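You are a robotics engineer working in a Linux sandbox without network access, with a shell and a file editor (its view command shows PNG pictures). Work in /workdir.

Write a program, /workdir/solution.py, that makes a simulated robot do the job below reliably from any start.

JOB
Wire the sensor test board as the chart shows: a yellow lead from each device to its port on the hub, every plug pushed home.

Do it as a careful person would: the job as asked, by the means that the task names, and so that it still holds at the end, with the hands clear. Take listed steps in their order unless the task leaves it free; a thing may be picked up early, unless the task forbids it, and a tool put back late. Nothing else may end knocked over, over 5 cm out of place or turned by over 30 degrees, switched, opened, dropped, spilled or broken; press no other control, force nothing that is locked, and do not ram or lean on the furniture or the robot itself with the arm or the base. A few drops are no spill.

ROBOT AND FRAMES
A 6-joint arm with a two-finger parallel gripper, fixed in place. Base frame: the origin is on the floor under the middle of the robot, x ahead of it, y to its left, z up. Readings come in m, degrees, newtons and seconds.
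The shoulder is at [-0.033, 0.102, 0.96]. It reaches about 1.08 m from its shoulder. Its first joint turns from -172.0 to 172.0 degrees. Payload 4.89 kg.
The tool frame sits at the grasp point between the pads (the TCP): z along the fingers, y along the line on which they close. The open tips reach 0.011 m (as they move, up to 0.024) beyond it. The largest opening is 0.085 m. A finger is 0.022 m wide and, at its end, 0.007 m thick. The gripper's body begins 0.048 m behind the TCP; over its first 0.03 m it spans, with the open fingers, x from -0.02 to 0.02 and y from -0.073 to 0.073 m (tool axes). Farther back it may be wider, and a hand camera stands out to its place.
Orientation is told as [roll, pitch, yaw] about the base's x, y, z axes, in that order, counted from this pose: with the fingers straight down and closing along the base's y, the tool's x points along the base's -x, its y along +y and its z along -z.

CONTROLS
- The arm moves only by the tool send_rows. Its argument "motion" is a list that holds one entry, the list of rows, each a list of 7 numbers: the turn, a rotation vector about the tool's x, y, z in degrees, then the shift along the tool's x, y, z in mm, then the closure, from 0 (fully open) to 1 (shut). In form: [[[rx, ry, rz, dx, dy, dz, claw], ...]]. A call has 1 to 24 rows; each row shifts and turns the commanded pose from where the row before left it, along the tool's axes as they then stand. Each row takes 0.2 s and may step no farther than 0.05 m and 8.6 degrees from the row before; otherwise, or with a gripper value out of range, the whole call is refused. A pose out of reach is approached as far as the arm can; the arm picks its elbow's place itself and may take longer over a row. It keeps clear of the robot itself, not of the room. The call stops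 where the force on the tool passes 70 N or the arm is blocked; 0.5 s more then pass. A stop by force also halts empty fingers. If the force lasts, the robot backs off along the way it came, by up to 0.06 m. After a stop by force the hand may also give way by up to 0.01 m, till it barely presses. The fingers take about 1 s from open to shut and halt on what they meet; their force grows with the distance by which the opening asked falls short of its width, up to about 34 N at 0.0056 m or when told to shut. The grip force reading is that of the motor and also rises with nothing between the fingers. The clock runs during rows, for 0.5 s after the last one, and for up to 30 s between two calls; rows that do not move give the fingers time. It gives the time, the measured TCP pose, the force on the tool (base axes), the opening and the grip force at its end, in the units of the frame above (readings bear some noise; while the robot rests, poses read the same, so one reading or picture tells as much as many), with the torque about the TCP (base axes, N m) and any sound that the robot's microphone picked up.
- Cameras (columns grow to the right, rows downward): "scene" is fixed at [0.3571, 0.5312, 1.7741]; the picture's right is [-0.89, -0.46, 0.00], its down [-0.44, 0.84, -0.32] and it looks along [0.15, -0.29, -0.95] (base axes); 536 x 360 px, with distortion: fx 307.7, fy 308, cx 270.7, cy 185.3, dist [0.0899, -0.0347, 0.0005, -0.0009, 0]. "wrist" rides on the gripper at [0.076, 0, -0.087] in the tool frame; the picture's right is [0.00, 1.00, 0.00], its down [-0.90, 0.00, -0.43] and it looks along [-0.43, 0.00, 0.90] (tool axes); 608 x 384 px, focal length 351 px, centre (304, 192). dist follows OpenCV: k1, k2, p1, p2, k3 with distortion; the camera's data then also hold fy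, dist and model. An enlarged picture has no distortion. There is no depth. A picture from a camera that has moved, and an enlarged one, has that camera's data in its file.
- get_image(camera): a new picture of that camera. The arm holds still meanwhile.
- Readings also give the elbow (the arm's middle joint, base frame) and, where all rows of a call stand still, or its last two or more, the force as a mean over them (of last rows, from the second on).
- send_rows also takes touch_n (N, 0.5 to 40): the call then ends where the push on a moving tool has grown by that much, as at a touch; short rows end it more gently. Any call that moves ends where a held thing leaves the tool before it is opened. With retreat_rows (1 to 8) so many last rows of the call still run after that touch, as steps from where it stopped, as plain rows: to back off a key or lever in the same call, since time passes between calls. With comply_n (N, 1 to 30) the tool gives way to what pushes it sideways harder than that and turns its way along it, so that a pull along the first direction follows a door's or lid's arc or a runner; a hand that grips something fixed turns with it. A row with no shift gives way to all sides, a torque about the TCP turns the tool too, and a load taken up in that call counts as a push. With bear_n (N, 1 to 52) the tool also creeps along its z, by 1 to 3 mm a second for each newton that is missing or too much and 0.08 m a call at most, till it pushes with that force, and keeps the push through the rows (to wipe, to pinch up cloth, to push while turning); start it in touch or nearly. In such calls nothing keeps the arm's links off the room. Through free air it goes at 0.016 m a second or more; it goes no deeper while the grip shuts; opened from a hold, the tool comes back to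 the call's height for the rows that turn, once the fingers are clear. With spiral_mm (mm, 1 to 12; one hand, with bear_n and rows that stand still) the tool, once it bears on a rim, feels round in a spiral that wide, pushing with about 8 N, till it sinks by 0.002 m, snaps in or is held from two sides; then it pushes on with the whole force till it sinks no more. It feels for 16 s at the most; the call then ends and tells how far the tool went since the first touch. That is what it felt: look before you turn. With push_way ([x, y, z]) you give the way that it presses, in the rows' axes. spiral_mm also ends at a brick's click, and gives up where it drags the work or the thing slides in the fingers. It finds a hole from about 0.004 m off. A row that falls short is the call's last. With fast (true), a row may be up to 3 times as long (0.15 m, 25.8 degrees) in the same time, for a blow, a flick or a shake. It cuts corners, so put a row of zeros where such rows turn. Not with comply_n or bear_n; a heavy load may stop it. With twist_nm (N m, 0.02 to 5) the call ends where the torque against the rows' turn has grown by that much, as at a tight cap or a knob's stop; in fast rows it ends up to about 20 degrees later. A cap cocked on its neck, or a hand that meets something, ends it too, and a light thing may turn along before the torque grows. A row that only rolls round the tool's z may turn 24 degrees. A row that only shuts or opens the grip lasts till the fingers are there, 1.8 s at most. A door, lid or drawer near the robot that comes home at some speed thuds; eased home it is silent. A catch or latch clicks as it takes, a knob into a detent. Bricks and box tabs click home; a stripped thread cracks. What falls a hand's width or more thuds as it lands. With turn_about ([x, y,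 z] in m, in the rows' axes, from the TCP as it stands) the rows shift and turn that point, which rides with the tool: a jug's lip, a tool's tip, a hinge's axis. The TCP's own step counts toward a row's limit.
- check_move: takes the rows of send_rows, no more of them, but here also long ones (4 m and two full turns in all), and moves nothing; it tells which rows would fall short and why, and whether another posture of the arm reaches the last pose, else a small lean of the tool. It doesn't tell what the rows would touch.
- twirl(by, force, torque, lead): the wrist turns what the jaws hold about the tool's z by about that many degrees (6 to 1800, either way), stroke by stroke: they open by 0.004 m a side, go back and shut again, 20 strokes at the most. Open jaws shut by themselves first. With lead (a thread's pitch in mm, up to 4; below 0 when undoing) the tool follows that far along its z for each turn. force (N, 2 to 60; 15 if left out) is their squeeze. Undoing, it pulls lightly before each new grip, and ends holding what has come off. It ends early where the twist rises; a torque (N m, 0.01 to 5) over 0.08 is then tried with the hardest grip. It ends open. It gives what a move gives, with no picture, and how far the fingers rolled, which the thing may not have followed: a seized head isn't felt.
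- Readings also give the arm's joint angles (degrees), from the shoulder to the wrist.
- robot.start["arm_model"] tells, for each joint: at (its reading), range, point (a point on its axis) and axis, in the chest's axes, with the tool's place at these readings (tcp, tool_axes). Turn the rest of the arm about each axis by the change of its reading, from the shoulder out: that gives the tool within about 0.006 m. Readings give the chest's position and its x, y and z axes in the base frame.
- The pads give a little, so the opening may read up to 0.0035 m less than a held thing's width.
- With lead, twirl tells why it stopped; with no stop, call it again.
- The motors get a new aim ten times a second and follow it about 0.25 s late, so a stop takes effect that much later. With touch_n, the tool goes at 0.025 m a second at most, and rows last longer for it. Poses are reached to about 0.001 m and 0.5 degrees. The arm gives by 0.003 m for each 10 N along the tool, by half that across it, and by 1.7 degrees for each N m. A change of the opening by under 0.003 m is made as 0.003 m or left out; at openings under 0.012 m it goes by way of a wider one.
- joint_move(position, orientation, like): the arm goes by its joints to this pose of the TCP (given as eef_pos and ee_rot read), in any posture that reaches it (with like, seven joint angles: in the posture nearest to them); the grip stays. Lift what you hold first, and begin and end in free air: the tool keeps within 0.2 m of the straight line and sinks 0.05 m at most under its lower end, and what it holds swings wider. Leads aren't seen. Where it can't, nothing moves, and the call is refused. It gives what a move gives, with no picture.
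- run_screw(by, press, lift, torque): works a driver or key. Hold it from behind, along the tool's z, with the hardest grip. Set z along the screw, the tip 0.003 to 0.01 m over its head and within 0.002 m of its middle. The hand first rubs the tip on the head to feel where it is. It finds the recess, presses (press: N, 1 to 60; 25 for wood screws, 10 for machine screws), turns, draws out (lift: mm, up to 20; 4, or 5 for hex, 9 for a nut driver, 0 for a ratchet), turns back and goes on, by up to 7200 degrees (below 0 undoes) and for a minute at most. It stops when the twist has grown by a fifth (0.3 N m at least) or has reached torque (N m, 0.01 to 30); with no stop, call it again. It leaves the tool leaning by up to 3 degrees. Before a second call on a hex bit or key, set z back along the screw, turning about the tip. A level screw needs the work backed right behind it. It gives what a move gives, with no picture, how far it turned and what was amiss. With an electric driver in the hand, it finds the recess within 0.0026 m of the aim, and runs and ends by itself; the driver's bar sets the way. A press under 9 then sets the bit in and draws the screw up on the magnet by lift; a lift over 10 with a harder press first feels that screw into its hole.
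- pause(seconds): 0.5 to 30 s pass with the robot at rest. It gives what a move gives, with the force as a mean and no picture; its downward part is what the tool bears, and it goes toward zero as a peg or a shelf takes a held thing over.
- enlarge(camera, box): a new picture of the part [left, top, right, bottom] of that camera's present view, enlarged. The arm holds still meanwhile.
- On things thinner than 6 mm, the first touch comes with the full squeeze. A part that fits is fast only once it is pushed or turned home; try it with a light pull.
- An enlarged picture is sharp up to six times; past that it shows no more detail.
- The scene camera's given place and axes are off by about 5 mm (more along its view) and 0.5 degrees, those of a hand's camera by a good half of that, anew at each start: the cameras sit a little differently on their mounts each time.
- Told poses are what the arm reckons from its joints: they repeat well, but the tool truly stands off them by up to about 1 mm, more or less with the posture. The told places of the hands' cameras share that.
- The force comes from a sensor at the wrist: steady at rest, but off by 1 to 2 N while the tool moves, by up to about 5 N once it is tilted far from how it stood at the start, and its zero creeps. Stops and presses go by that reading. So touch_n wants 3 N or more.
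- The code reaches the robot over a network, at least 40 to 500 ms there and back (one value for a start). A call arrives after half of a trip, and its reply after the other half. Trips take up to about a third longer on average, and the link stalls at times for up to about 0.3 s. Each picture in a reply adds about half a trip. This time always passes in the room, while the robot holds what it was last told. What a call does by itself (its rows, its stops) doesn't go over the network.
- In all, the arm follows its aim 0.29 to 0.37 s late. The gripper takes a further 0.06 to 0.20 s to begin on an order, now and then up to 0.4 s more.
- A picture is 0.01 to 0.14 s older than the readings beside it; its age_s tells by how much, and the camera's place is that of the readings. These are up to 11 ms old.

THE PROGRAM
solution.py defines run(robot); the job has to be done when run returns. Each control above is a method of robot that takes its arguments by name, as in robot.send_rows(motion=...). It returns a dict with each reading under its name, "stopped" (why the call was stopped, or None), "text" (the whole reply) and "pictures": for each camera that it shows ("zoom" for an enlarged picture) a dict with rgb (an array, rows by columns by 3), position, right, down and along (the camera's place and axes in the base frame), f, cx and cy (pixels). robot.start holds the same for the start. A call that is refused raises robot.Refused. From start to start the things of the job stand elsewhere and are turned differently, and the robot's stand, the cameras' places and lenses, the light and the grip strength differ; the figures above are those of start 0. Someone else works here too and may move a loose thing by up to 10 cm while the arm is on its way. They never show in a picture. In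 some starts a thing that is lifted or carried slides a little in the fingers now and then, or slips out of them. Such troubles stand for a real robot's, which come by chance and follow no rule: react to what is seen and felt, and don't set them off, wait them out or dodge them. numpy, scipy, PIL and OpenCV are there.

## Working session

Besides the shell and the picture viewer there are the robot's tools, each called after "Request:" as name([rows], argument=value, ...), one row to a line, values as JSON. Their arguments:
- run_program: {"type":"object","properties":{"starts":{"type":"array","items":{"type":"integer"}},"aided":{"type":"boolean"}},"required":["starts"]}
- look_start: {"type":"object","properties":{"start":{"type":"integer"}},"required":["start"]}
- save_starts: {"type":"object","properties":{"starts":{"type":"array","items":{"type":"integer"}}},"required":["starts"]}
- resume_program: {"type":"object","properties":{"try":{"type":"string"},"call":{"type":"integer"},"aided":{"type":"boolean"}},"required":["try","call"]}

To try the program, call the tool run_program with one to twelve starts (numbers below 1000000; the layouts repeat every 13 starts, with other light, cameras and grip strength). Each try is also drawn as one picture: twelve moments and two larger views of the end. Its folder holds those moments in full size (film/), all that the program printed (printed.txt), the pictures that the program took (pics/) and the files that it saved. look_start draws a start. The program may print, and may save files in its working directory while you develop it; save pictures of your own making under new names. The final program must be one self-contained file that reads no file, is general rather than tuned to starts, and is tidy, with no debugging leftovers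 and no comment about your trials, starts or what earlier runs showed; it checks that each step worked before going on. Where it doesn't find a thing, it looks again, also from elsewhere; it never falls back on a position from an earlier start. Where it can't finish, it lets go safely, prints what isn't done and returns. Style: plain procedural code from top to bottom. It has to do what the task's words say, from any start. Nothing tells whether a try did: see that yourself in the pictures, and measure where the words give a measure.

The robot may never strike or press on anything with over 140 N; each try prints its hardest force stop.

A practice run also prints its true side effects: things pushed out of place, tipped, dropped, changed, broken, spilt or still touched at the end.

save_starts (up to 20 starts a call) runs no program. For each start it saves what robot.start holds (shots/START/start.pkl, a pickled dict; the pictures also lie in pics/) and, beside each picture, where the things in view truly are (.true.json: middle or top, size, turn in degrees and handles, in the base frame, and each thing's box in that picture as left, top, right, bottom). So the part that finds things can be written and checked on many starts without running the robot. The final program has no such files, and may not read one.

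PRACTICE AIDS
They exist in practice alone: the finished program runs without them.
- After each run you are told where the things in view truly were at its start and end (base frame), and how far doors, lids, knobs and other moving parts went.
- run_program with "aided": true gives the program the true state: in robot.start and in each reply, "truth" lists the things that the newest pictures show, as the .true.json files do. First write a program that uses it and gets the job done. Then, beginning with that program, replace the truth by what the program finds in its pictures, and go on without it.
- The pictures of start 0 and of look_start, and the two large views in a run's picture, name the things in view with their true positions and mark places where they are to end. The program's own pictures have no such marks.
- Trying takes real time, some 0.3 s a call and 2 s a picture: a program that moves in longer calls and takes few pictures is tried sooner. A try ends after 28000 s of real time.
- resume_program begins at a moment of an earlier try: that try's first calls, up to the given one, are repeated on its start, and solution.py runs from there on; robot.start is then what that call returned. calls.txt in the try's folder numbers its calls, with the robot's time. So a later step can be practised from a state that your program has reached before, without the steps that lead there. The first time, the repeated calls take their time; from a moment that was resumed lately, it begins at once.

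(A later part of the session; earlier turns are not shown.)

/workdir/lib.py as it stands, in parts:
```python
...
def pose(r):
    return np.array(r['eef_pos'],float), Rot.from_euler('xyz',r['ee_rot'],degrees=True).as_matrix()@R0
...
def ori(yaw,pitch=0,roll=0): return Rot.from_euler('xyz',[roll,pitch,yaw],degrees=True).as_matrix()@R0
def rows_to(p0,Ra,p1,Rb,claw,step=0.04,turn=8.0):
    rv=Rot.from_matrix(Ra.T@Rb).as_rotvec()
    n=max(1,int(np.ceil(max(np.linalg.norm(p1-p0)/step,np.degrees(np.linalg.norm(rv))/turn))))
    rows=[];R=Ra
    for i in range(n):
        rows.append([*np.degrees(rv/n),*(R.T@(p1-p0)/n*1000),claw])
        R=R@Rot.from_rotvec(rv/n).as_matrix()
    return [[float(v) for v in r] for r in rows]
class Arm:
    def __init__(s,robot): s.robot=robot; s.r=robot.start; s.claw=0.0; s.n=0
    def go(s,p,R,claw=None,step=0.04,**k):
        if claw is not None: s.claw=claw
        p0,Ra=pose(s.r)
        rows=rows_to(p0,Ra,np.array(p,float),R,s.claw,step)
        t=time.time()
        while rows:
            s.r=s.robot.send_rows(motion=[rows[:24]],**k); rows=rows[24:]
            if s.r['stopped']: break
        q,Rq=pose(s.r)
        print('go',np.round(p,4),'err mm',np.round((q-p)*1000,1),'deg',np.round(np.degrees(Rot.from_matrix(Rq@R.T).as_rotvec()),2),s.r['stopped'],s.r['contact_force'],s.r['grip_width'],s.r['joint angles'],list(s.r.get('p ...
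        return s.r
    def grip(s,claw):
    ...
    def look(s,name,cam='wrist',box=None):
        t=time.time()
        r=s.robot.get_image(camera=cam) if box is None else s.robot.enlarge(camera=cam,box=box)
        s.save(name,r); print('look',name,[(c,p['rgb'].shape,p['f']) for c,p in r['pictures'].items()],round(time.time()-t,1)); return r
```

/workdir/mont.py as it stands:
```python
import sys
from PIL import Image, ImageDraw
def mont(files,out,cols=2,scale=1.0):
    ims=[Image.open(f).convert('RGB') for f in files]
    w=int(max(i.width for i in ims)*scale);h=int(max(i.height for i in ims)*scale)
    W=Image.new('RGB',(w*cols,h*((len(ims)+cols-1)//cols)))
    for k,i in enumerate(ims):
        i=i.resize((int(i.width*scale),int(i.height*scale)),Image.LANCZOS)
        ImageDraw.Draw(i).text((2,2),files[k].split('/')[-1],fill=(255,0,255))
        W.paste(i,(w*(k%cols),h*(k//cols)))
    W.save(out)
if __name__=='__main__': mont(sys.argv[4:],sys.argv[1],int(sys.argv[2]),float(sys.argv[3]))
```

Request:
run_program(starts=[0], aided=true)

```text
start 0: the program ran to its end; ended at 45 s after 32 calls; force stops 0; side effects: none; picture: runs/005_start0/film.png
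truly, at the start (base frame, m): yellow lead middle [0.498, 0.583, 0.743]; yellow plug middle [0.48, 0.483, 0.747], turned 8.0 degrees; yellow plug middle [0.52, 0.483, 0.747], turned 172.0 degrees; yellow lead middle [0.587, 0.556, 0.743]; yellow plug middle [0.556, 0.459, 0.747], turned 0.0 degrees; yellow plug middle [0.596, 0.454, 0.747], turned 165.0 degrees; yellow lead middle [0.689, 0.566, 0.743]; yellow plug middle [0.644, 0.475, 0.747], turned -9.0 degrees; yellow plug middle [0.682, 0.465, 0.747], turned 156.0 degrees; yellow lead middle [0.813, 0.547, 0.743]; yellow plug middle [0.767, 0.456, 0.747], turned -9.0 degrees; yellow plug middle [0.805, 0.446, 0.747], turned 155.0 degrees; yellow lead middle [0.517, -0.128, 0.743]; yellow plug middle [0.517, -0.026, 0.747], turned -3.0 degrees; yellow plug middle [0.556, -0.033, 0.747], turned 155.0 degrees; yellow lead middle [0.604, -0.138, 0.743]
truly, at the end (base frame, m): yellow lead middle [0.406, 0.433, 0.751]; yellow plug middle [0.458, 0.335, 0.785], turned -141.0 degrees; yellow plug middle [0.521, 0.454, 0.747], turned -94.0 degrees; yellow lead middle [0.587, 0.556, 0.743]; yellow plug middle [0.556, 0.459, 0.747], turned 0.0 degrees; yellow plug middle [0.596, 0.454, 0.747], turned 165.0 degrees; yellow lead middle [0.689, 0.566, 0.743]; yellow plug middle [0.644, 0.475, 0.747], turned -9.0 degrees; yellow plug middle [0.682, 0.465, 0.747], turned 156.0 degrees; yellow lead middle [0.813, 0.547, 0.743]; yellow plug middle [0.767, 0.456, 0.747], turned -9.0 degrees; yellow plug middle [0.805, 0.446, 0.747], turned 155.0 degrees; yellow lead middle [0.517, -0.128, 0.743]; yellow plug middle [0.517, -0.026, 0.747], turned -3.0 degrees; yellow plug middle [0.556, -0.033, 0.747], turned 155.0 degrees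; yellow lead middle [0.604, -0.138, 0.743]
orque: [0.41, -0.03, -0.27]
grip_width: 0.014
grip_force: 34.0
joint angles: [7.1, 20.4, 0.0, 133.4, 157.9, 60.2, -81.8]
elbow: [0.2061, 0.025, 1.358]
joints allow a turn about the tool's z of: [250.0, -90.0]
chest position: [-0.0005, -0.0002, 0.9599]
chest axes: [[1.0, 0.0, 0.0006], [0.0, 1.0, 0.0004], [-0.0006, -0.0004, 1.0]]
look i1 [('zoom', (384, 608, 3), 756.7)] 0.9
[([0.461, 0.322, 0.802], -89.0, 2), ([0.523, 0.453, 0.752], 41.0, 63), ([0.556, 0.459, 0.747], 0.0, 90), ([0.596, 0.454, 0.747], 165.0, 90), ([0.644, 0.475, 0.747], -9.0, 90), ([0.682, 0.465, 0.747], 156.0, 90), ([0.767, 0.456, 0.747], -9.0, 90), ([0.805, 0.446, 0.747], 155.0, 90), ([0.517, -0.026, 0.747], -3.0, 90), ([0.556, -0.033, 0.747], 155.0, 90)]
grip 0.7 0.0256 0.1 [-0.3, -0.4, 1.7] 36.2
go [0.4602 0.2661 0.8735] err mm [ -2.2   1.  -14.6] deg [-0.9   0.79  0.04] None [-0.7, -0.7, 0.7] 0.0256 [2.2, 9.0, 0.0, 133.2, 142.6, 60.9, -87.5] [] t 37.6 1.0
look i2 [('wrist', (384, 608, 3), 350.8)] 1.2
[([0.458, 0.335, 0.785], -141.0, 90), ([0.521, 0.454, 0.747], -94.0, 90), ([0.556, 0.459, 0.747], 0.0, 90), ([0.596, 0.454, 0.747], 165.0, 90), ([0.644, 0.475, 0.747], -9.0, 90), ([0.682, 0.465, 0.747], 156.0, 90), ([0.767, 0.456, 0.747], -9.0, 90), ([0.805, 0.446, 0.747], 155.0, 90), ([0.517, -0.026, 0.747], -3.0, 90), ([0.556, -0.033, 0.747], 155.0, 90)]
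go [0.45 0.4  0.98] err mm [-0.3  0.7 -0.2] deg [-0.6 -0.   0.1] None [-0.6, -0.4, -0.3] 0.0256 [32.2, 11.4, 0.0, 101.8, 112.9, 90.5, 32.0] [] t 41.5 1.4
look i3 [('wrist', (384, 608, 3), 350.8)] 1.0
[([0.458, 0.335, 0.785], -141.0, 90), ([0.521, 0.454, 0.747], -94.0, 90), ([0.556, 0.459, 0.747], 0.0, 90), ([0.596, 0.454, 0.747], 165.0, 90), ([0.644, 0.475, 0.747], -9.0, 90), ([0.682, 0.465, 0.747], 156.0, 90), ([0.767, 0.456, 0.747], -9.0, 90), ([0.805, 0.446, 0.747], 155.0, 90), ([0.517, -0.026, 0.747], -3.0, 90), ([0.556, -0.033, 0.747], 155.0, 90)]
go [0.5 0.4 0.9] err mm [0.3 0.9 0.5] deg [0.09 0.1  0.15] None [-0.2, 0.6, 0.9] 0.0256 [36.2, 19.6, 0.0, 118.6, 163.2, 107.0, 32.3] [] t 43.9 0.9
look i4 [('wrist', (384, 608, 3), 350.8)] 1.2
[([0.458, 0.335, 0.785], -141.0, 90), ([0.521, 0.454, 0.747], -94.0, 90), ([0.556, 0.459, 0.747], 0.0, 90), ([0.596, 0.454, 0.747], 165.0, 90), ([0.644, 0.475, 0.747], -9.0, 90), ([0.682, 0.465, 0.747], 156.0, 90), ([0.767, 0.456, 0.747], -9.0, 90), ([0.805, 0.446, 0.747], 155.0, 90), ([0.517, -0.026, 0.747], -3.0, 90), ([0.556, -0.033, 0.747], 155.0, 90)]
look i4s [('zoom', (357, 536, 3), 557.8)] 0.7
```

```bash
cd /workdir; python3 mont.py v/m.png 3 1 runs/005_start0/i*.png; cut -c1-190 runs/005_start0/printed.txt | head -70
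```

```text
go [0.48   0.4979 0.9128] err mm [-0.2  0.2 -0.3] deg [-0.   -0.1  -0.13] None [-0.1, -1.0, -0.6] 0.0292 [49.9, 59.2, 0.0, 40.3, 46.5, 123.8, -22.6] [] t 4.0 1.4
go [0.48   0.4979 0.7828] err mm [ 0.  -0.7  0.1] deg [-0.1   0.1  -0.27] None [-0.3, -0.1, -0.6] 0.0292 [49.9, 66.2, 0.0, 45.9, 59.0, 123.8, -22.7] [] t 5.8 0.7
go [0.48   0.4979 0.7628] err mm [-0.4  0.3 -0.1] deg [0.1  0.15 0.24] None [-0.1, -0.2, -0.9] 0.0292 [50.0, 67.5, 0.0, 46.5, 61.1, 124.0, -23.1] [] t 7.5 1.0
grip 1.0 0.014 33.9 [0.0, -0.4, -0.5] 9.3
[ 0.00161451 -0.00041406  0.03408888] [0.50149164 0.00419669 0.86515231]
go [0.48   0.4979 0.8228] err mm [ 0.2 -0.5 -0.1] deg [-0.1  -0.15 -0.14] None [-0.1, -0.6, -0.8] 0.014 [49.9, 63.5, 0.0, 45.3, 55.8, 123.9, -22.6] [] t 10.7 1.2
go [0.4601 0.3559 0.8773] err mm [ 0.4  0.6 -0.2] deg [0.1 0.  0.1] None [-0.5, -0.3, 0.8] 0.014 [13.6, 12.9, 0.0, 127.3, 147.9, 60.8, -74.5] [] t 14.1 3.3
go [0.4601 0.3059 0.8233] err mm [-0.1 -0.1 -0. ] deg [0.1 0.  0.1] None [-0.3, -0.5, 1.1] 0.014 [7.0, 17.2, 0.0, 133.1, 154.2, 60.1, -82.0] [] t 15.5 1.8
look i0 [('zoom', (384, 608, 3), 756.7)] 1.2
[([0.46, 0.322, 0.807], -89.0, 1), ([0.522, 0.453, 0.752], 41.0, 63), ([0.556, 0.459, 0.747], 0.0, 90), ([0.596, 0.454, 0.747], 165.0, 90), ([0.644, 0.475, 0.747], -9.0, 90), ([0.682, 0.465,
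look i0s [('zoom', (357, 536, 3), 557.8)] 1.0
time_s: 17.9
eef_pos: [0.4599, 0.3059, 0.8232]
ee_rot: [0.1, -30.1, 90.0]
contact_force: [-0.2, -0.6, 0.9]
mean force: [-0.31, -0.23, 0.87]
ft_torque: [-0.04, 0.05, 0.0]
grip_width: 0.014
grip_force: 33.5
joint angles: [7.0, 17.2, 0.0, 133.1, 154.2, 60.2, -82.0]
elbow: [0.184, 0.022, 1.3661]
chest position: [0.0, 0.0001, 0.9599]
chest axes: [[1.0, 0.0, 0.0], [0.0, 1.0, 0.0], [0.0, 0.0, 1.0]]
go [0.4601 0.3059 0.8193] err mm [-0.1 -0.1 -0.2] deg [0.1  0.09 0.05] None [-0.4, -0.4, 1.1] 0.014 [7.0, 17.8, 0.0, 133.2, 155.0, 60.2, -82.0] [] t 19.1 1.0
[-0.08, 0.01, -0.02] None []
go [0.4601 0.3059 0.8178] err mm [ 0.1 -0.8 -0.2] deg [ 0.1  0.  -0. ] None [-0.8, 0.0, 2.1] 0.014 [6.9, 18.1, 0.0, 133.2, 155.3, 60.1, -82.1] [] t 20.3 1.4
[-0.16, -0.03, -0.05] None []
go [0.4601 0.3059 0.8163] err mm [0.1 0.2 1.4] deg [-0.3  -0.17  0.1 ] None [-1.8, -2.3, 4.8] 0.014 [7.3, 18.1, 0.0, 133.1, 155.5, 60.6, -81.7] [] t 21.5 1.2
[-0.07, 0.03, -0.02] None []
go [0.4601 0.3059 0.8148] err mm [ 0.3 -0.3  2.7] deg [ 0.5  -0.09  0.15] None [-2.4, -1.8, 11.6] 0.014 [6.9, 18.3, 0.0, 133.3, 155.5, 59.8, -82.2] [] t 22.6 0.9
[0.11, 0.09, 0.01] None []
go [0.4601 0.3059 0.8133] err mm [ 0.4 -0.1  4.1] deg [ 0.5 -0.  -0.2] None [-3.6, -2.9, 22.2] 0.014 [6.9, 18.3, 0.0, 133.3, 155.8, 59.8, -81.8] [] t 23.8 1.1
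[0.24, 0.11, 0.02] None []
go [0.4601 0.3059 0.8118] err mm [0.7 0.6 1.5] deg [ 0.1  -0.09 -0.05] None [-2.4, 0.5, 27.1] 0.014 [7.1, 19.0, 0.0, 133.2, 156.3, 60.1, -81.8] [] t 25.0 1.0
[0.37, 0.15, 0.05] None []
go [0.4601 0.3059 0.8103] err mm [ 0.2 -0.5  0.5] deg [ 0.2  -0.26 -0.05] None [-1.5, -0.1, 27.3] 0.014 [7.0, 19.3, 0.0, 133.5, 157.2, 60.1, -81.8] [] t 26.2 1.4
[0.42, 0.07, 0.01] None []
go [0.4601 0.3059 0.8088] err mm [ 0.2 -0.3 -0.1] deg [-0.3  0.  -0.1] None [0.5, -0.8, 27.4] 0.014 [7.2, 19.6, 0.0, 133.3, 156.9, 60.6, -81.6] [] t 27.4 0.9
[0.35, 0.04, -0.01] None []
go [0.4601 0.3059 0.8073] err mm [ 0.3 -0.5  0.8] deg [-0.2   0.09 -0.05] None [0.5, -0.9, 27.6] 0.014 [7.1, 19.7, 0.0, 133.3, 157.0, 60.4, -81.7] [] t 28.5 1.0
[0.42, 0.03, -0.02] None []
go [0.4601 0.3059 0.8058] err mm [ 0.1  0.2 -0.7] deg [ 0.2  -0.35 -0.  ] None [1.3, -0.8, 27.4] 0.014 [7.1, 20.3, 0.0, 133.7, 158.5, 60.1, -81.8] [] t 29.7 1.2
[0.36, -0.02, -0.05] None []
go [0.4601 0.3059 0.8043] err mm [0.3 0.2 0.7] deg [ 0.1   0.09 -0.05] None [0.4, -0.2, 27.0] 0.014 [7.1, 20.3, 0.0, 133.4, 157.7, 60.1, -81.8] [] t 30.9 1.2
[0.33, 0.0, -0.04] None []
go [0.4601 0.3059 0.8028] err mm [0.2 0.2 1.4] deg [ 0.2 -0.  -0.1] None [1.5, 2.0, 31.5] 0.014 [7.1, 20.4, 0.0, 133.5, 158.0, 60.1, -81.8] [] t 32.0 1.5
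[0.28, -0.01, -0.07] None []
go [0.4601 0.3059 0.8013] err mm [0.2 0.3 2.8] deg [ 0.1  0.  -0. ] None [-0.7, 2.1, 40.3] 0.014 [7.1, 20.4, 0.0, 133.4, 157.9, 60.2, -81.8] [] t 33.2 0.9
[0.41, -0.03, -0.27] None []
time_s: 33.2
eef_pos: [0.4603, 0.3062, 0.8041]
ee_rot: [0.0, -30.1, 90.0]
contact_force: [-0.7, 2.1, 40.3]
ft_torque: [0.41, -0.03, -0.27]
grip_width: 0.014
grip_force: 34.0
joint angles: [7.1, 20.4, 0.0, 133.4, 157.9, 60.2, -81.8]
elbow: [0.2061, 0.025, 1.358]
joints allow a turn about the tool's z of: [250.0, -90.0]
chest position: [-0.0005, -0.0002, 0.9599]
chest axes: [[1.0, 0.0, 0.0006], [0.0, 1.0, 0.0004], [-0.0006, -0.0004, 1.0]]
look i1 [('zoom', (384, 608, 3), 756.7)] 0.9
[([0.461, 0.322, 0.802], -89.0, 2), ([0.523, 0.453, 0.752], 41.0, 63), ([0.556, 0.459, 0.747], 0.0, 90), ([0.596, 0.454, 0.747], 165.0, 90), ([0.644, 0.475, 0.747], -9.0, 90), ([0.682, 0.465
grip 0.7 0.0256 0.1 [-0.3, -0.4, 1.7] 36.2
go [0.4602 0.2661 0.8735] err mm [ -2.2   1.  -14.6] deg [-0.9   0.79  0.04] None [-0.7, -0.7, 0.7] 0.0256 [2.2, 9.0, 0.0, 133.2, 142.6, 60.9, -87.5] [] t 37.6 1.0
look i2 [('wrist', (384, 608, 3), 350.8)] 1.2
[([0.458, 0.335, 0.785], -141.0, 90), ([0.521, 0.454, 0.747], -94.0, 90), ([0.556, 0.459, 0.747], 0.0, 90), ([0.596, 0.454, 0.747], 165.0, 90), ([0.644, 0.475, 0.747], -9.0, 90), ([0.682, 0.
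go [0.45 0.4  0.98] err mm [-0.3  0.7 -0.2] deg [-0.6 -0.   0.1] None [-0.6, -0.4, -0.3] 0.0256 [32.2, 11.4, 0.0, 101.8, 112.9, 90.5, 32.0] [] t 41.5 1.4
look i3 [('wrist', (384, 608, 3), 350.8)] 1.0
[([0.458, 0.335, 0.785], -141.0, 90), ([0.521, 0.454, 0.747], -94.0, 90), ([0.556, 0.459, 0.747], 0.0, 90), ([0.596, 0.454, 0.747], 165.0, 90), ([0.644, 0.475, 0.747], -9.0, 90), ([0.682, 0.
```

View /workdir/v/m.png

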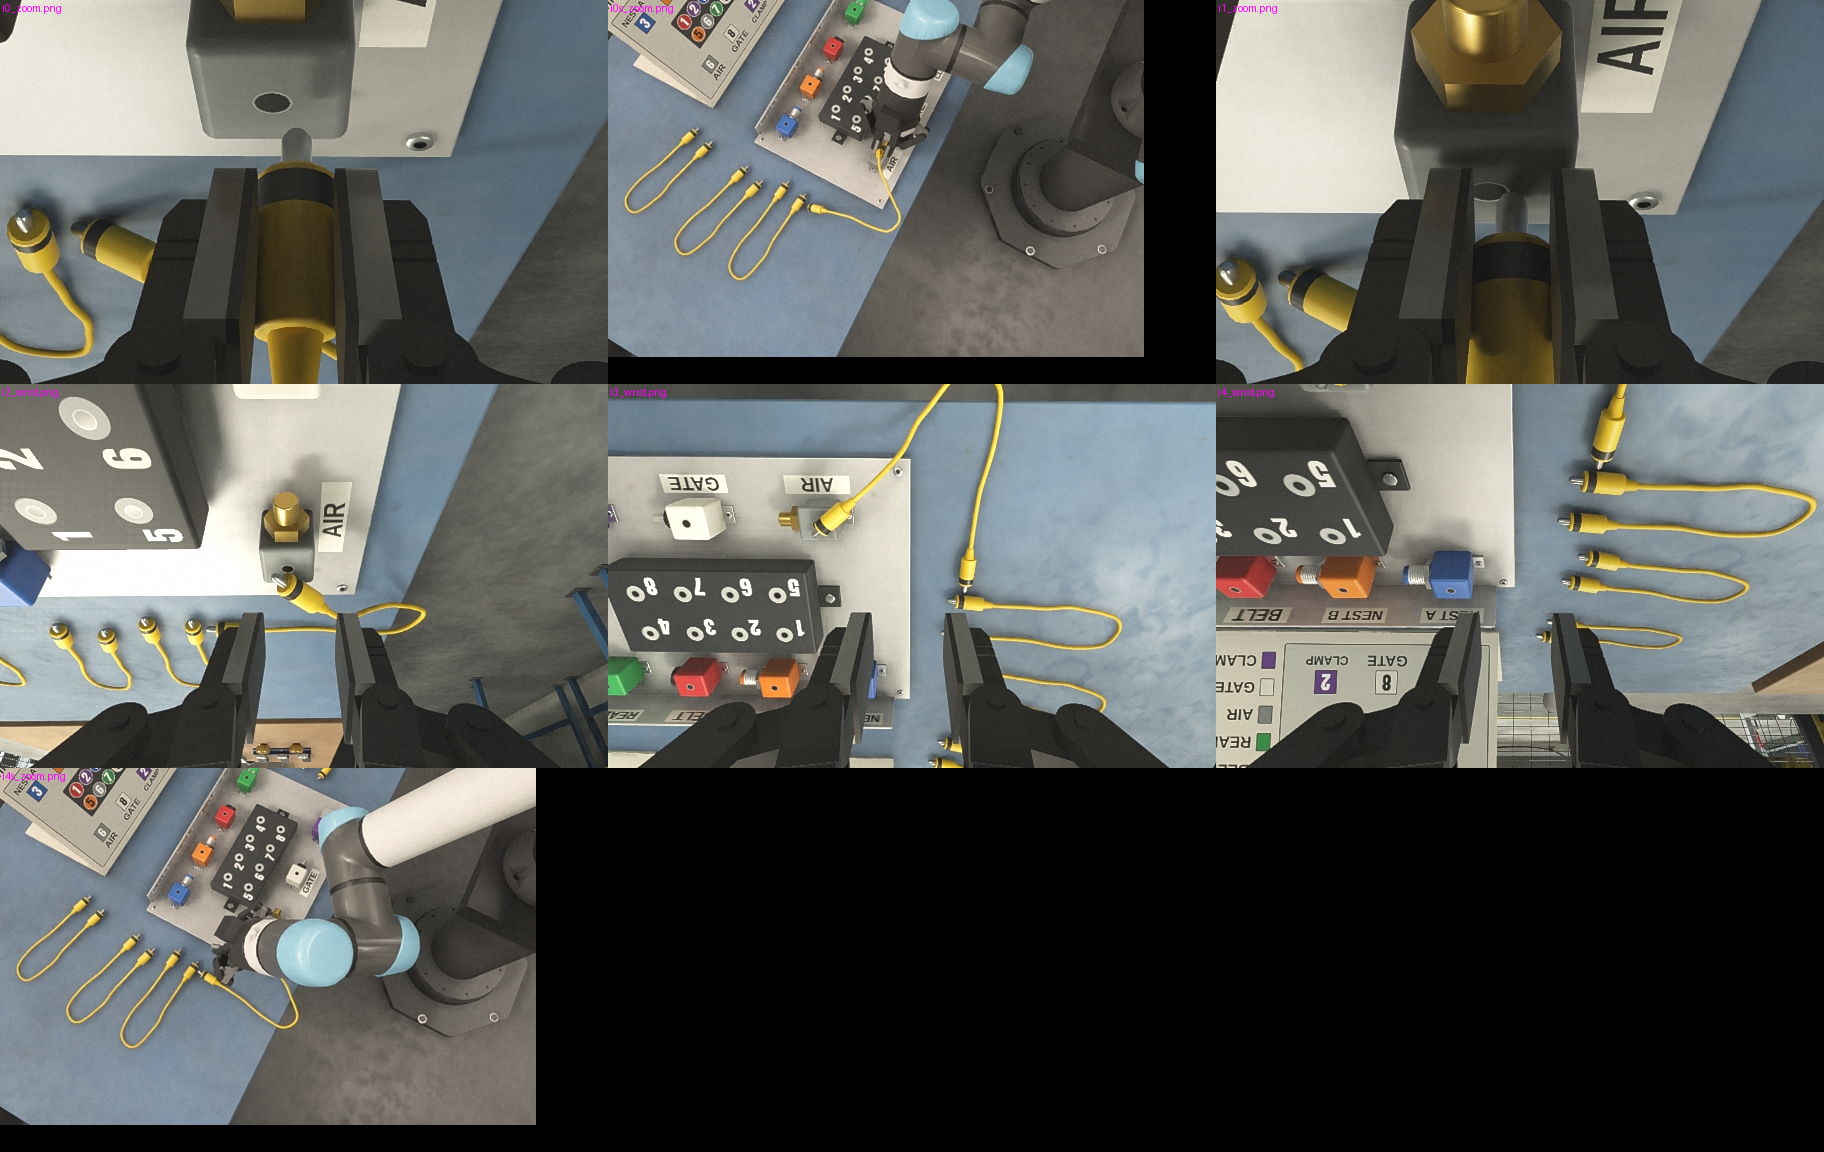

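```bash
cd /workdir; head -12 runs/005_start0/calls.txt; cat > solution.py <<'E'
import sys,os
sys.path.insert(0,'/workdir')
def run(robot):
    from lib import Arm,ori,pose,rows_to
    import numpy as np
    a=Arm(robot); a.claw=1.0
    def plugs(r):
        print([ (t['centre'],t['yaw'],t['tilt']) for t in r['truth'] if t['name']=='yellow plug'][:2])
    th=30
    R2=ori(90,-th)
    p0=np.array([0.4601+0.0044,0.3059,0.8233])
    a.go(p0,R2)
    plugs(a.look('i0',box=[253,190,355,254]))
    for dx,dy in [(0,0),(0,0.001),(0,0.002),(0,0.003),(0,-0.001),(0,-0.002),(0,-0.003),(0.001,0),(0.002,0),(-0.001,0),(-0.002,0)]:
        print('----',dx,dy)
        a.go(p0+[dx,dy,-0.003],R2)
        r=a.go(p0+[dx,dy,-0.016],R2,step=0.0012,touch_n=4)
        print('z',r['eef_pos'],r['contact_force'],r['text'].split('\n')[0])
        plugs(a.look(f'k{dx}_{dy}',box=[253,190,355,254]))
        a.go(p0+[dx,dy,-0.003],R2)
    p,R=pose(a.r)
    print(robot.check_move(motion=[rows_to(p,R,p-R[:,2]*0.1,R,1.0)])['text'])
E
```

```text
1 4.0 s send_rows
2 5.8 s send_rows
3 7.5 s send_rows
4 9.3 s send_rows
5 10.7 s send_rows
6 14.1 s send_rows
7 15.5 s send_rows
8 15.8 s enlarge
9 16.4 s enlarge
10 17.9 s pause
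11 19.1 s send_rows
12 20.3 s send_rows
```

Request:
resume_program(try="runs/005_start0", call=7, aided=true)

```text
start 0: the program ran to its end; ended at 73 s after 47 calls; force stops 0; side effects: tb lead0 a is still touched; picture: runs/006_start0/film.png
truly, at the start (base frame, m): yellow lead middle [0.498, 0.583, 0.743]; yellow plug middle [0.48, 0.483, 0.747], turned 8.0 degrees; yellow plug middle [0.52, 0.483, 0.747], turned 172.0 degrees; yellow lead middle [0.587, 0.556, 0.743]; yellow plug middle [0.556, 0.459, 0.747], turned 0.0 degrees; yellow plug middle [0.596, 0.454, 0.747], turned 165.0 degrees; yellow lead middle [0.689, 0.566, 0.743]; yellow plug middle [0.644, 0.475, 0.747], turned -9.0 degrees; yellow plug middle [0.682, 0.465, 0.747], turned 156.0 degrees; yellow lead middle [0.813, 0.547, 0.743]; yellow plug middle [0.767, 0.456, 0.747], turned -9.0 degrees; yellow plug middle [0.805, 0.446, 0.747], turned 155.0 degrees; yellow lead middle [0.517, -0.128, 0.743]; yellow plug middle [0.517, -0.026, 0.747], turned -3.0 degrees; yellow plug middle [0.556, -0.033, 0.747], turned 155.0 degrees; yellow lead middle [0.604, -0.138, 0.743]
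truly, at the end (base frame, m): yellow lead middle [0.43, 0.406, 0.826]; yellow plug middle [0.462, 0.321, 0.805], turned -89.0 degrees; yellow plug middle [0.523, 0.453, 0.752], turned 43.0 degrees; yellow lead middle [0.587, 0.556, 0.743]; yellow plug middle [0.556, 0.459, 0.747], turned 0.0 degrees; yellow plug middle [0.596, 0.454, 0.747], turned 165.0 degrees; yellow lead middle [0.689, 0.566, 0.743]; yellow plug middle [0.644, 0.475, 0.747], turned -9.0 degrees; yellow plug middle [0.682, 0.465, 0.747], turned 156.0 degrees; yellow lead middle [0.813, 0.547, 0.743]; yellow plug middle [0.767, 0.456, 0.747], turned -9.0 degrees; yellow plug middle [0.805, 0.446, 0.747], turned 155.0 degrees; yellow lead middle [0.517, -0.128, 0.743]; yellow plug middle [0.556, -0.033, 0.747], turned 155.0 degrees; yellow lead middle [0.604, -0.138, 0.743]; yellow plug middle [0.61, -0.035, 0.747], turned -6.0 degrees
0.2, -81.7] [] t 57.9 1.2
---- 0.002 0
go [0.4665 0.3059 0.8203] err mm [-0.2  0.3  0. ] deg [-0.   0.   0.2] None [-0.4, -0.1, 1.1] 0.014 [7.0, 18.2, 0.0, 132.2, 154.3, 60.2, -82.1] [] t 59.0 1.1
go [0.4665 0.3059 0.8073] err mm [-1.2  1.   9.6] deg [-0.1   0.26  0.25] stopped in row 5: the force on the tool changed by as much as was asked; the commanded pose now lies on the row's line, as far along as the tool got [-2.3, -1.3, 1.7] 0.014 [7.2, 18.7, 0.0, 132.2, 154.6, 60.3, -82.1] [] t 60.8 1.3
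z [0.4653, 0.3069, 0.8169] [-2.3, -1.3, 1.7] time_s: 60.8
look k0.002_0 [('zoom', (384, 608, 3), 2090.8)] 0.8
[([0.465, 0.322, 0.801], -89.0, 6), ([0.523, 0.453, 0.752], 43.0, 63)]
go [0.4665 0.3059 0.8203] err mm [ 1.4 -0.3 -0.1] deg [ 0.1  -0.17 -0.2 ] None [-0.6, -0.1, 1.2] 0.014 [6.9, 18.3, 0.0, 132.3, 154.9, 60.2, -81.8] [] t 62.7 1.1
---- -0.001 0
go [0.4635 0.3059 0.8203] err mm [-0.2 -0.4  0.1] deg [ 0.1  -0.26 -0.25] None [-0.8, -0.7, 1.2] 0.014 [6.9, 17.9, 0.0, 132.9, 155.2, 60.2, -81.7] [] t 63.8 0.9
go [0.4635 0.3059 0.8073] err mm [ 0.7 -0.1  8.2] deg [ 0.3  -0.43 -0.15] stopped in row 8: the force on the tool changed by as much as was asked; the commanded pose now lies on the row's line, as far along as the tool got [0.0, -0.1, 1.8] 0.014 [6.9, 18.8, 0.0, 133.1, 156.4, 60.0, -81.8] [] t 66.2 1.8
z [0.4642, 0.3058, 0.8155] [0.0, -0.1, 1.8] time_s: 66.2
look k-0.001_0 [('zoom', (384, 608, 3), 2090.8)] 1.1
[([0.465, 0.322, 0.8], -90.0, 4), ([0.523, 0.453, 0.752], 42.0, 63)]
go [0.4635 0.3059 0.8203] err mm [-1.3 -0.1 -0.1] deg [-0.2   0.69  0.3 ] None [-0.2, -0.8, 1.3] 0.014 [7.1, 17.8, 0.0, 132.3, 153.4, 60.4, -82.1] [] t 67.9 1.2
---- -0.002 0
go [0.4625 0.3059 0.8203] err mm [0.2 0.2 0. ] deg [-0.2  -0.26 -0.15] None [-0.2, -0.4, 1.1] 0.014 [7.2, 17.8, 0.0, 132.9, 155.2, 60.5, -81.5] [] t 69.1 0.9
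go [0.4625 0.3059 0.8073] err mm [ 1.4 -0.1 10. ] deg [ 0.1  -0.52 -0.3 ] stopped in row 6: the force on the tool changed by as much as was asked; the commanded pose now lies on the row's line, as far along as the tool got [0.9, 0.4, 1.4] 0.014 [7.0, 18.5, 0.0, 133.1, 156.3, 60.2, -81.6] [] t 71.1 1.6
z [0.4639, 0.3058, 0.8173] [0.9, 0.4, 1.4] time_s: 71.1
look k-0.002_0 [('zoom', (384, 608, 3), 2090.8)] 0.9
[([0.465, 0.322, 0.802], -90.0, 4), ([0.523, 0.453, 0.752], 42.0, 63)]
go [0.4625 0.3059 0.8203] err mm [-0.9  0.  -0.1] deg [-0.4   0.43  0.35] None [-0.2, 0.2, 0.8] 0.014 [7.2, 17.7, 0.0, 132.5, 153.7, 60.6, -82.1] [] t 72.8 1.1
every row is in reach
```

```bash
cd /workdir; python3 mont.py v/m.png 4 0.7 runs/006_start0/i0*.png runs/006_start0/k*.png; grep -E "^(----|z |\[\()" runs/006_start0/printed.txt | cut -c1-120
```

```text
[([0.465, 0.322, 0.807], -89.0, 1), ([0.523, 0.453, 0.752], 41.0, 63)]
---- 0 0
z [0.4645, 0.3054, 0.8155] [-0.4, -0.1, 2.0] time_s: 20.9
[([0.465, 0.321, 0.8], -89.0, 3), ([0.523, 0.453, 0.752], 41.0, 63)]
---- 0 0.001
z [0.4647, 0.3067, 0.8171] [-0.4, -0.6, 1.4] time_s: 25.8
[([0.465, 0.322, 0.801], -91.0, 6), ([0.522, 0.454, 0.752], 45.0, 63)]
---- 0 0.002
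z [0.4644, 0.3074, 0.8157] [-0.2, -0.2, 1.9] time_s: 31.0
[([0.465, 0.323, 0.8], -90.0, 7), ([0.522, 0.454, 0.752], 46.0, 63)]
---- 0 0.003
z [0.4647, 0.3092, 0.8167] [-0.2, -1.1, 1.2] time_s: 35.9
[([0.465, 0.325, 0.801], -90.0, 7), ([0.522, 0.454, 0.752], 47.0, 63)]
---- 0 -0.001
z [0.4644, 0.3052, 0.8165] [0.2, 0.0, 1.8] time_s: 41.1
[([0.465, 0.321, 0.801], -90.0, 7), ([0.523, 0.453, 0.752], 43.0, 63)]
---- 0 -0.002
z [0.4649, 0.3035, 0.8173] [0.0, -0.1, 1.4] time_s: 46.1
[([0.465, 0.319, 0.802], -90.0, 7), ([0.523, 0.453, 0.752], 42.0, 63)]
---- 0 -0.003
z [0.4643, 0.3022, 0.8173] [0.3, -0.2, 1.9] time_s: 51.0
[([0.465, 0.318, 0.802], -90.0, 7), ([0.523, 0.453, 0.752], 41.0, 63)]
---- 0.001 0
z [0.465, 0.3066, 0.8162] [-0.5, -0.1, 1.5] time_s: 56.1
[([0.465, 0.322, 0.801], -89.0, 5), ([0.523, 0.453, 0.752], 43.0, 63)]
---- 0.002 0
z [0.4653, 0.3069, 0.8169] [-2.3, -1.3, 1.7] time_s: 60.8
[([0.465, 0.322, 0.801], -89.0, 6), ([0.523, 0.453, 0.752], 43.0, 63)]
---- -0.001 0
z [0.4642, 0.3058, 0.8155] [0.0, -0.1, 1.8] time_s: 66.2
[([0.465, 0.322, 0.8], -90.0, 4), ([0.523, 0.453, 0.752], 42.0, 63)]
---- -0.002 0
z [0.4639, 0.3058, 0.8173] [0.9, 0.4, 1.4] time_s: 71.1
[([0.465, 0.322, 0.802], -90.0, 4), ([0.523, 0.453, 0.752], 42.0, 63)]
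```

View /workdir/v/m.png

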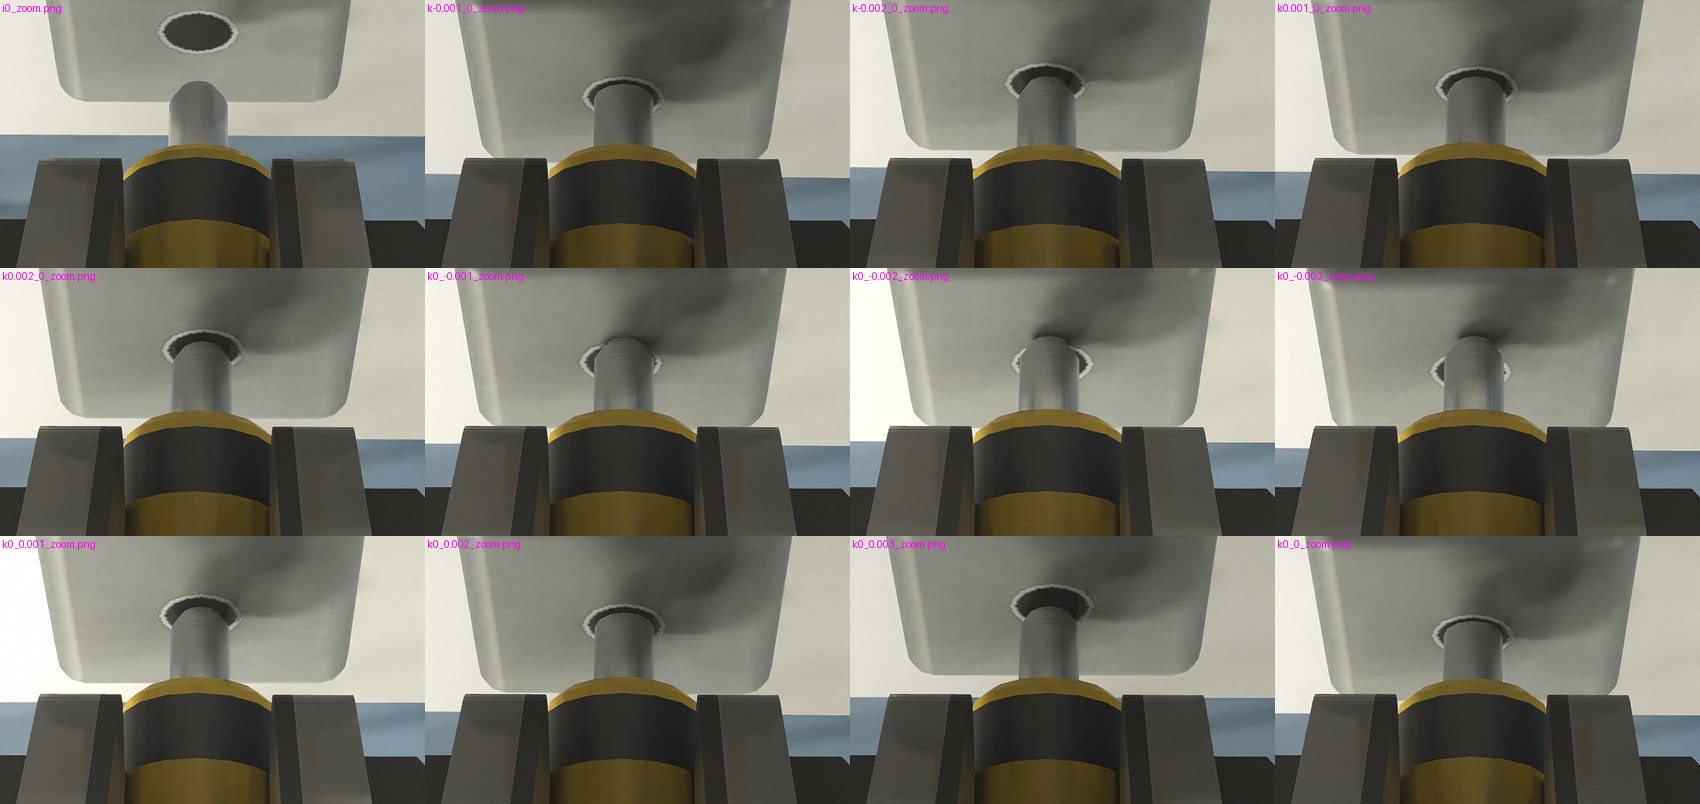

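```bash
cd /workdir; python3 - <<'E'
s=open('lib.py').read()
s=s.replace("s.claw=0.0; s.n=0","s.claw=0.0; s.n=0; s.cmd=pose(s.r)")
s=s.replace("p0,Ra=pose(s.r)\n        rows","p0,Ra=s.cmd\n        rows")
s=s.replace("        q,Rq=pose(s.r)\n","        q,Rq=pose(s.r)\n        s.cmd=(q,Rq) if s.r['stopped'] else (np.array(p,float),R)\n")
s=s.replace("list(s.r.get('pictures',{})),","{k:v for k,v in s.r.items() if 'sound' in k or 'hear' in k},")
open('lib.py','w').write(s)
E
cat > solution.py <<'E'
import sys,os
sys.path.insert(0,'/workdir')
def run(robot):
    from lib import Arm,ori,pose,rows_to
    import numpy as np
    a=Arm(robot); a.claw=1.0
    def plugs(r):
        print([ (t['centre'],t['yaw'],t['tilt']) for t in r['truth'] if t['name']=='yellow plug'][:2])
    th=30
    R2=ori(90,-th)
    p0=np.array([0.4601+0.0044,0.3059+0.0005,0.8233])
    a.go(p0,R2)
    for k in range(4,22):
        r=a.go(p0+[0,0,-0.001*k],R2); print('   z',r['eef_pos'],r['ft_torque'],list(r.keys())[:4])
        if r['contact_force'][2]>24: break
    print(r['text'])
    plugs(a.look('i0',box=[253,190,355,254]))
    for j in range(k-1,2,-1):
        r=a.go(p0+[0,0,-0.001*j],R2); print('   z',r['eef_pos'],r['ft_torque'])
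    plugs(a.look('i1',box=[253,190,355,254]))
    a.go(p0+[0.002,-0.003,-0.004],R2)
    r=robot.send_rows(motion=[[[0,0,0,0,0,0,1.0]]*3],bear_n=18,spiral_mm=5,push_way=[0.5,0,0.866])
    print(r['text']); print(r.keys())
    plugs(a.look('i2',box=[253,190,355,254]))
E
```

```text
(no output)
```

Request:
resume_program(try="runs/005_start0", call=7, aided=true)

```text
start 0: the program ran to its end; ended at 68 s after 42 calls; force stops 0; side effects: tb lead0 a is still touched; picture: runs/007_start0/film.png
truly, at the start (base frame, m): yellow lead middle [0.498, 0.583, 0.743]; yellow plug middle [0.48, 0.483, 0.747], turned 8.0 degrees; yellow plug middle [0.52, 0.483, 0.747], turned 172.0 degrees; yellow lead middle [0.587, 0.556, 0.743]; yellow plug middle [0.556, 0.459, 0.747], turned 0.0 degrees; yellow plug middle [0.596, 0.454, 0.747], turned 165.0 degrees; yellow lead middle [0.689, 0.566, 0.743]; yellow plug middle [0.644, 0.475, 0.747], turned -9.0 degrees; yellow plug middle [0.682, 0.465, 0.747], turned 156.0 degrees; yellow lead middle [0.813, 0.547, 0.743]; yellow plug middle [0.767, 0.456, 0.747], turned -9.0 degrees; yellow plug middle [0.805, 0.446, 0.747], turned 155.0 degrees; yellow lead middle [0.517, -0.128, 0.743]; yellow plug middle [0.517, -0.026, 0.747], turned -3.0 degrees; yellow plug middle [0.556, -0.033, 0.747], turned 155.0 degrees; yellow lead middle [0.604, -0.138, 0.743]
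truly, at the end (base frame, m): yellow lead middle [0.432, 0.4, 0.822]; yellow plug middle [0.465, 0.32, 0.792], turned -87.0 degrees; yellow plug middle [0.523, 0.452, 0.752], turned 35.0 degrees; yellow lead middle [0.587, 0.556, 0.743]; yellow plug middle [0.556, 0.459, 0.747], turned 0.0 degrees; yellow plug middle [0.596, 0.454, 0.747], turned 165.0 degrees; yellow lead middle [0.689, 0.566, 0.743]; yellow plug middle [0.644, 0.475, 0.747], turned -9.0 degrees; yellow plug middle [0.682, 0.465, 0.747], turned 156.0 degrees; yellow lead middle [0.813, 0.547, 0.743]; yellow plug middle [0.767, 0.456, 0.747], turned -9.0 degrees; yellow plug middle [0.805, 0.446, 0.747], turned 155.0 degrees; yellow lead middle [0.517, -0.128, 0.743]; yellow plug middle [0.556, -0.033, 0.747], turned 155.0 degrees; yellow lead middle [0.604, -0.138, 0.743]; yellow plug middle [0.61, -0.035, 0.747], turned -6.0 degrees
2.5, 155.1, 60.2, -82.1] {'heard': 'pop'} t 54.1 1.4
   z [0.4648, 0.3059, 0.8162] [-0.13, 0.14, 0.01]
go [0.4645 0.3064 0.8163] err mm [ 0.4 -0.5  0.1] deg [0.1  0.09 0.15] None [-2.6, -2.5, 1.5] 0.014 [7.0, 18.7, 0.0, 132.5, 155.0, 60.2, -82.1] {} t 55.2 1.2
   z [0.4649, 0.3059, 0.8164] [-0.15, 0.16, 0.01]
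go [0.4645 0.3064 0.8173] err mm [ 0.2 -0.1 -0.1] deg [0.2  0.09 0.15] None [-0.1, 0.2, 1.6] 0.014 [7.0, 18.6, 0.0, 132.5, 155.1, 60.0, -82.1] {} t 56.4 1.1
   z [0.4647, 0.3063, 0.8172] [-0.05, 0.2, 0.07]
go [0.4645 0.3064 0.8183] err mm [ 0.3 -0.1 -0.4] deg [0.1  0.09 0.05] None [-0.2, -0.3, 1.1] 0.014 [7.0, 18.5, 0.0, 132.5, 154.9, 60.2, -82.0] {} t 57.6 1.3
   z [0.4648, 0.3063, 0.8179] [-0.1, 0.04, -0.02]
go [0.4645 0.3064 0.8193] err mm [ 0.4 -0.1 -0.4] deg [0.1  0.09 0.05] None [0.1, -0.8, 0.6] 0.014 [7.0, 18.3, 0.0, 132.5, 154.7, 60.2, -82.0] {} t 58.7 0.8
   z [0.4649, 0.3063, 0.8189] [0.01, 0.07, -0.01]
go [0.4645 0.3064 0.8203] err mm [ 0.4  0.  -0.4] deg [0.1  0.09 0.05] None [-0.2, -0.4, 0.9] 0.014 [7.0, 18.2, 0.0, 132.4, 154.6, 60.2, -82.0] {} t 59.9 0.9
   z [0.4649, 0.3064, 0.8199] [-0.07, 0.05, -0.02]
look i1 [('zoom', (384, 608, 3), 2090.8)] 1.0
[([0.465, 0.322, 0.804], -89.0, 5), ([0.523, 0.454, 0.752], 44.0, 63)]
go [0.4665 0.3034 0.8193] err mm [ 0.1 -0.4 -0.9] deg [0.1  0.09 0.05] None [-0.2, -0.4, 0.8] 0.014 [6.6, 18.3, 0.0, 132.4, 154.4, 60.1, -82.5] {} t 61.7 1.6
time_s: 67.6
eef_pos: [0.4653, 0.3034, 0.807]
ee_rot: [0.4, -33.2, 90.7]
contact_force: [-0.1, -0.9, 1.8]
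mean force: [-1.05, -0.67, 9.55]
ft_torque: [-0.06, 0.03, 0.0]
grip_width: 0.014
grip_force: 33.9
joint angles: [5.1, 20.7, 0.0, 133.2, 156.3, 56.9, -85.1]
elbow: [0.2091, 0.0199, 1.3579]
joints allow a turn about the tool's z of: [260.0, -90.0]
the tool went since the first touch: [-0.0012, 0.0004, -0.0102]
chest position: [0.0, 0.0001, 0.9599]
chest axes: [[1.0, 0.0, 0.0], [0.0, 1.0, 0.0], [0.0, 0.0, 1.0]]
heard: snap
stopped in row 3: it sank and bears again, or is held from two sides; the commanded pose is now the measured one
dict_keys(['stopped', 'text', 'time_s', 'eef_pos', 'ee_rot', 'contact_force', 'mean force', 'ft_torque', 'grip_width', 'grip_force', 'joint angles', 'elbow', "joints allow a turn about the tool's z of", 'the tool went since the first touch', 'chest position', 'chest axes', 'heard', 'stopped in row 3', 'truth', 'pictures'])
look i2 [('zoom', (384, 608, 3), 2090.8)] 1.1
[([0.465, 0.32, 0.792], -87.0, 1), ([0.523, 0.452, 0.752], 35.0, 63)]
```

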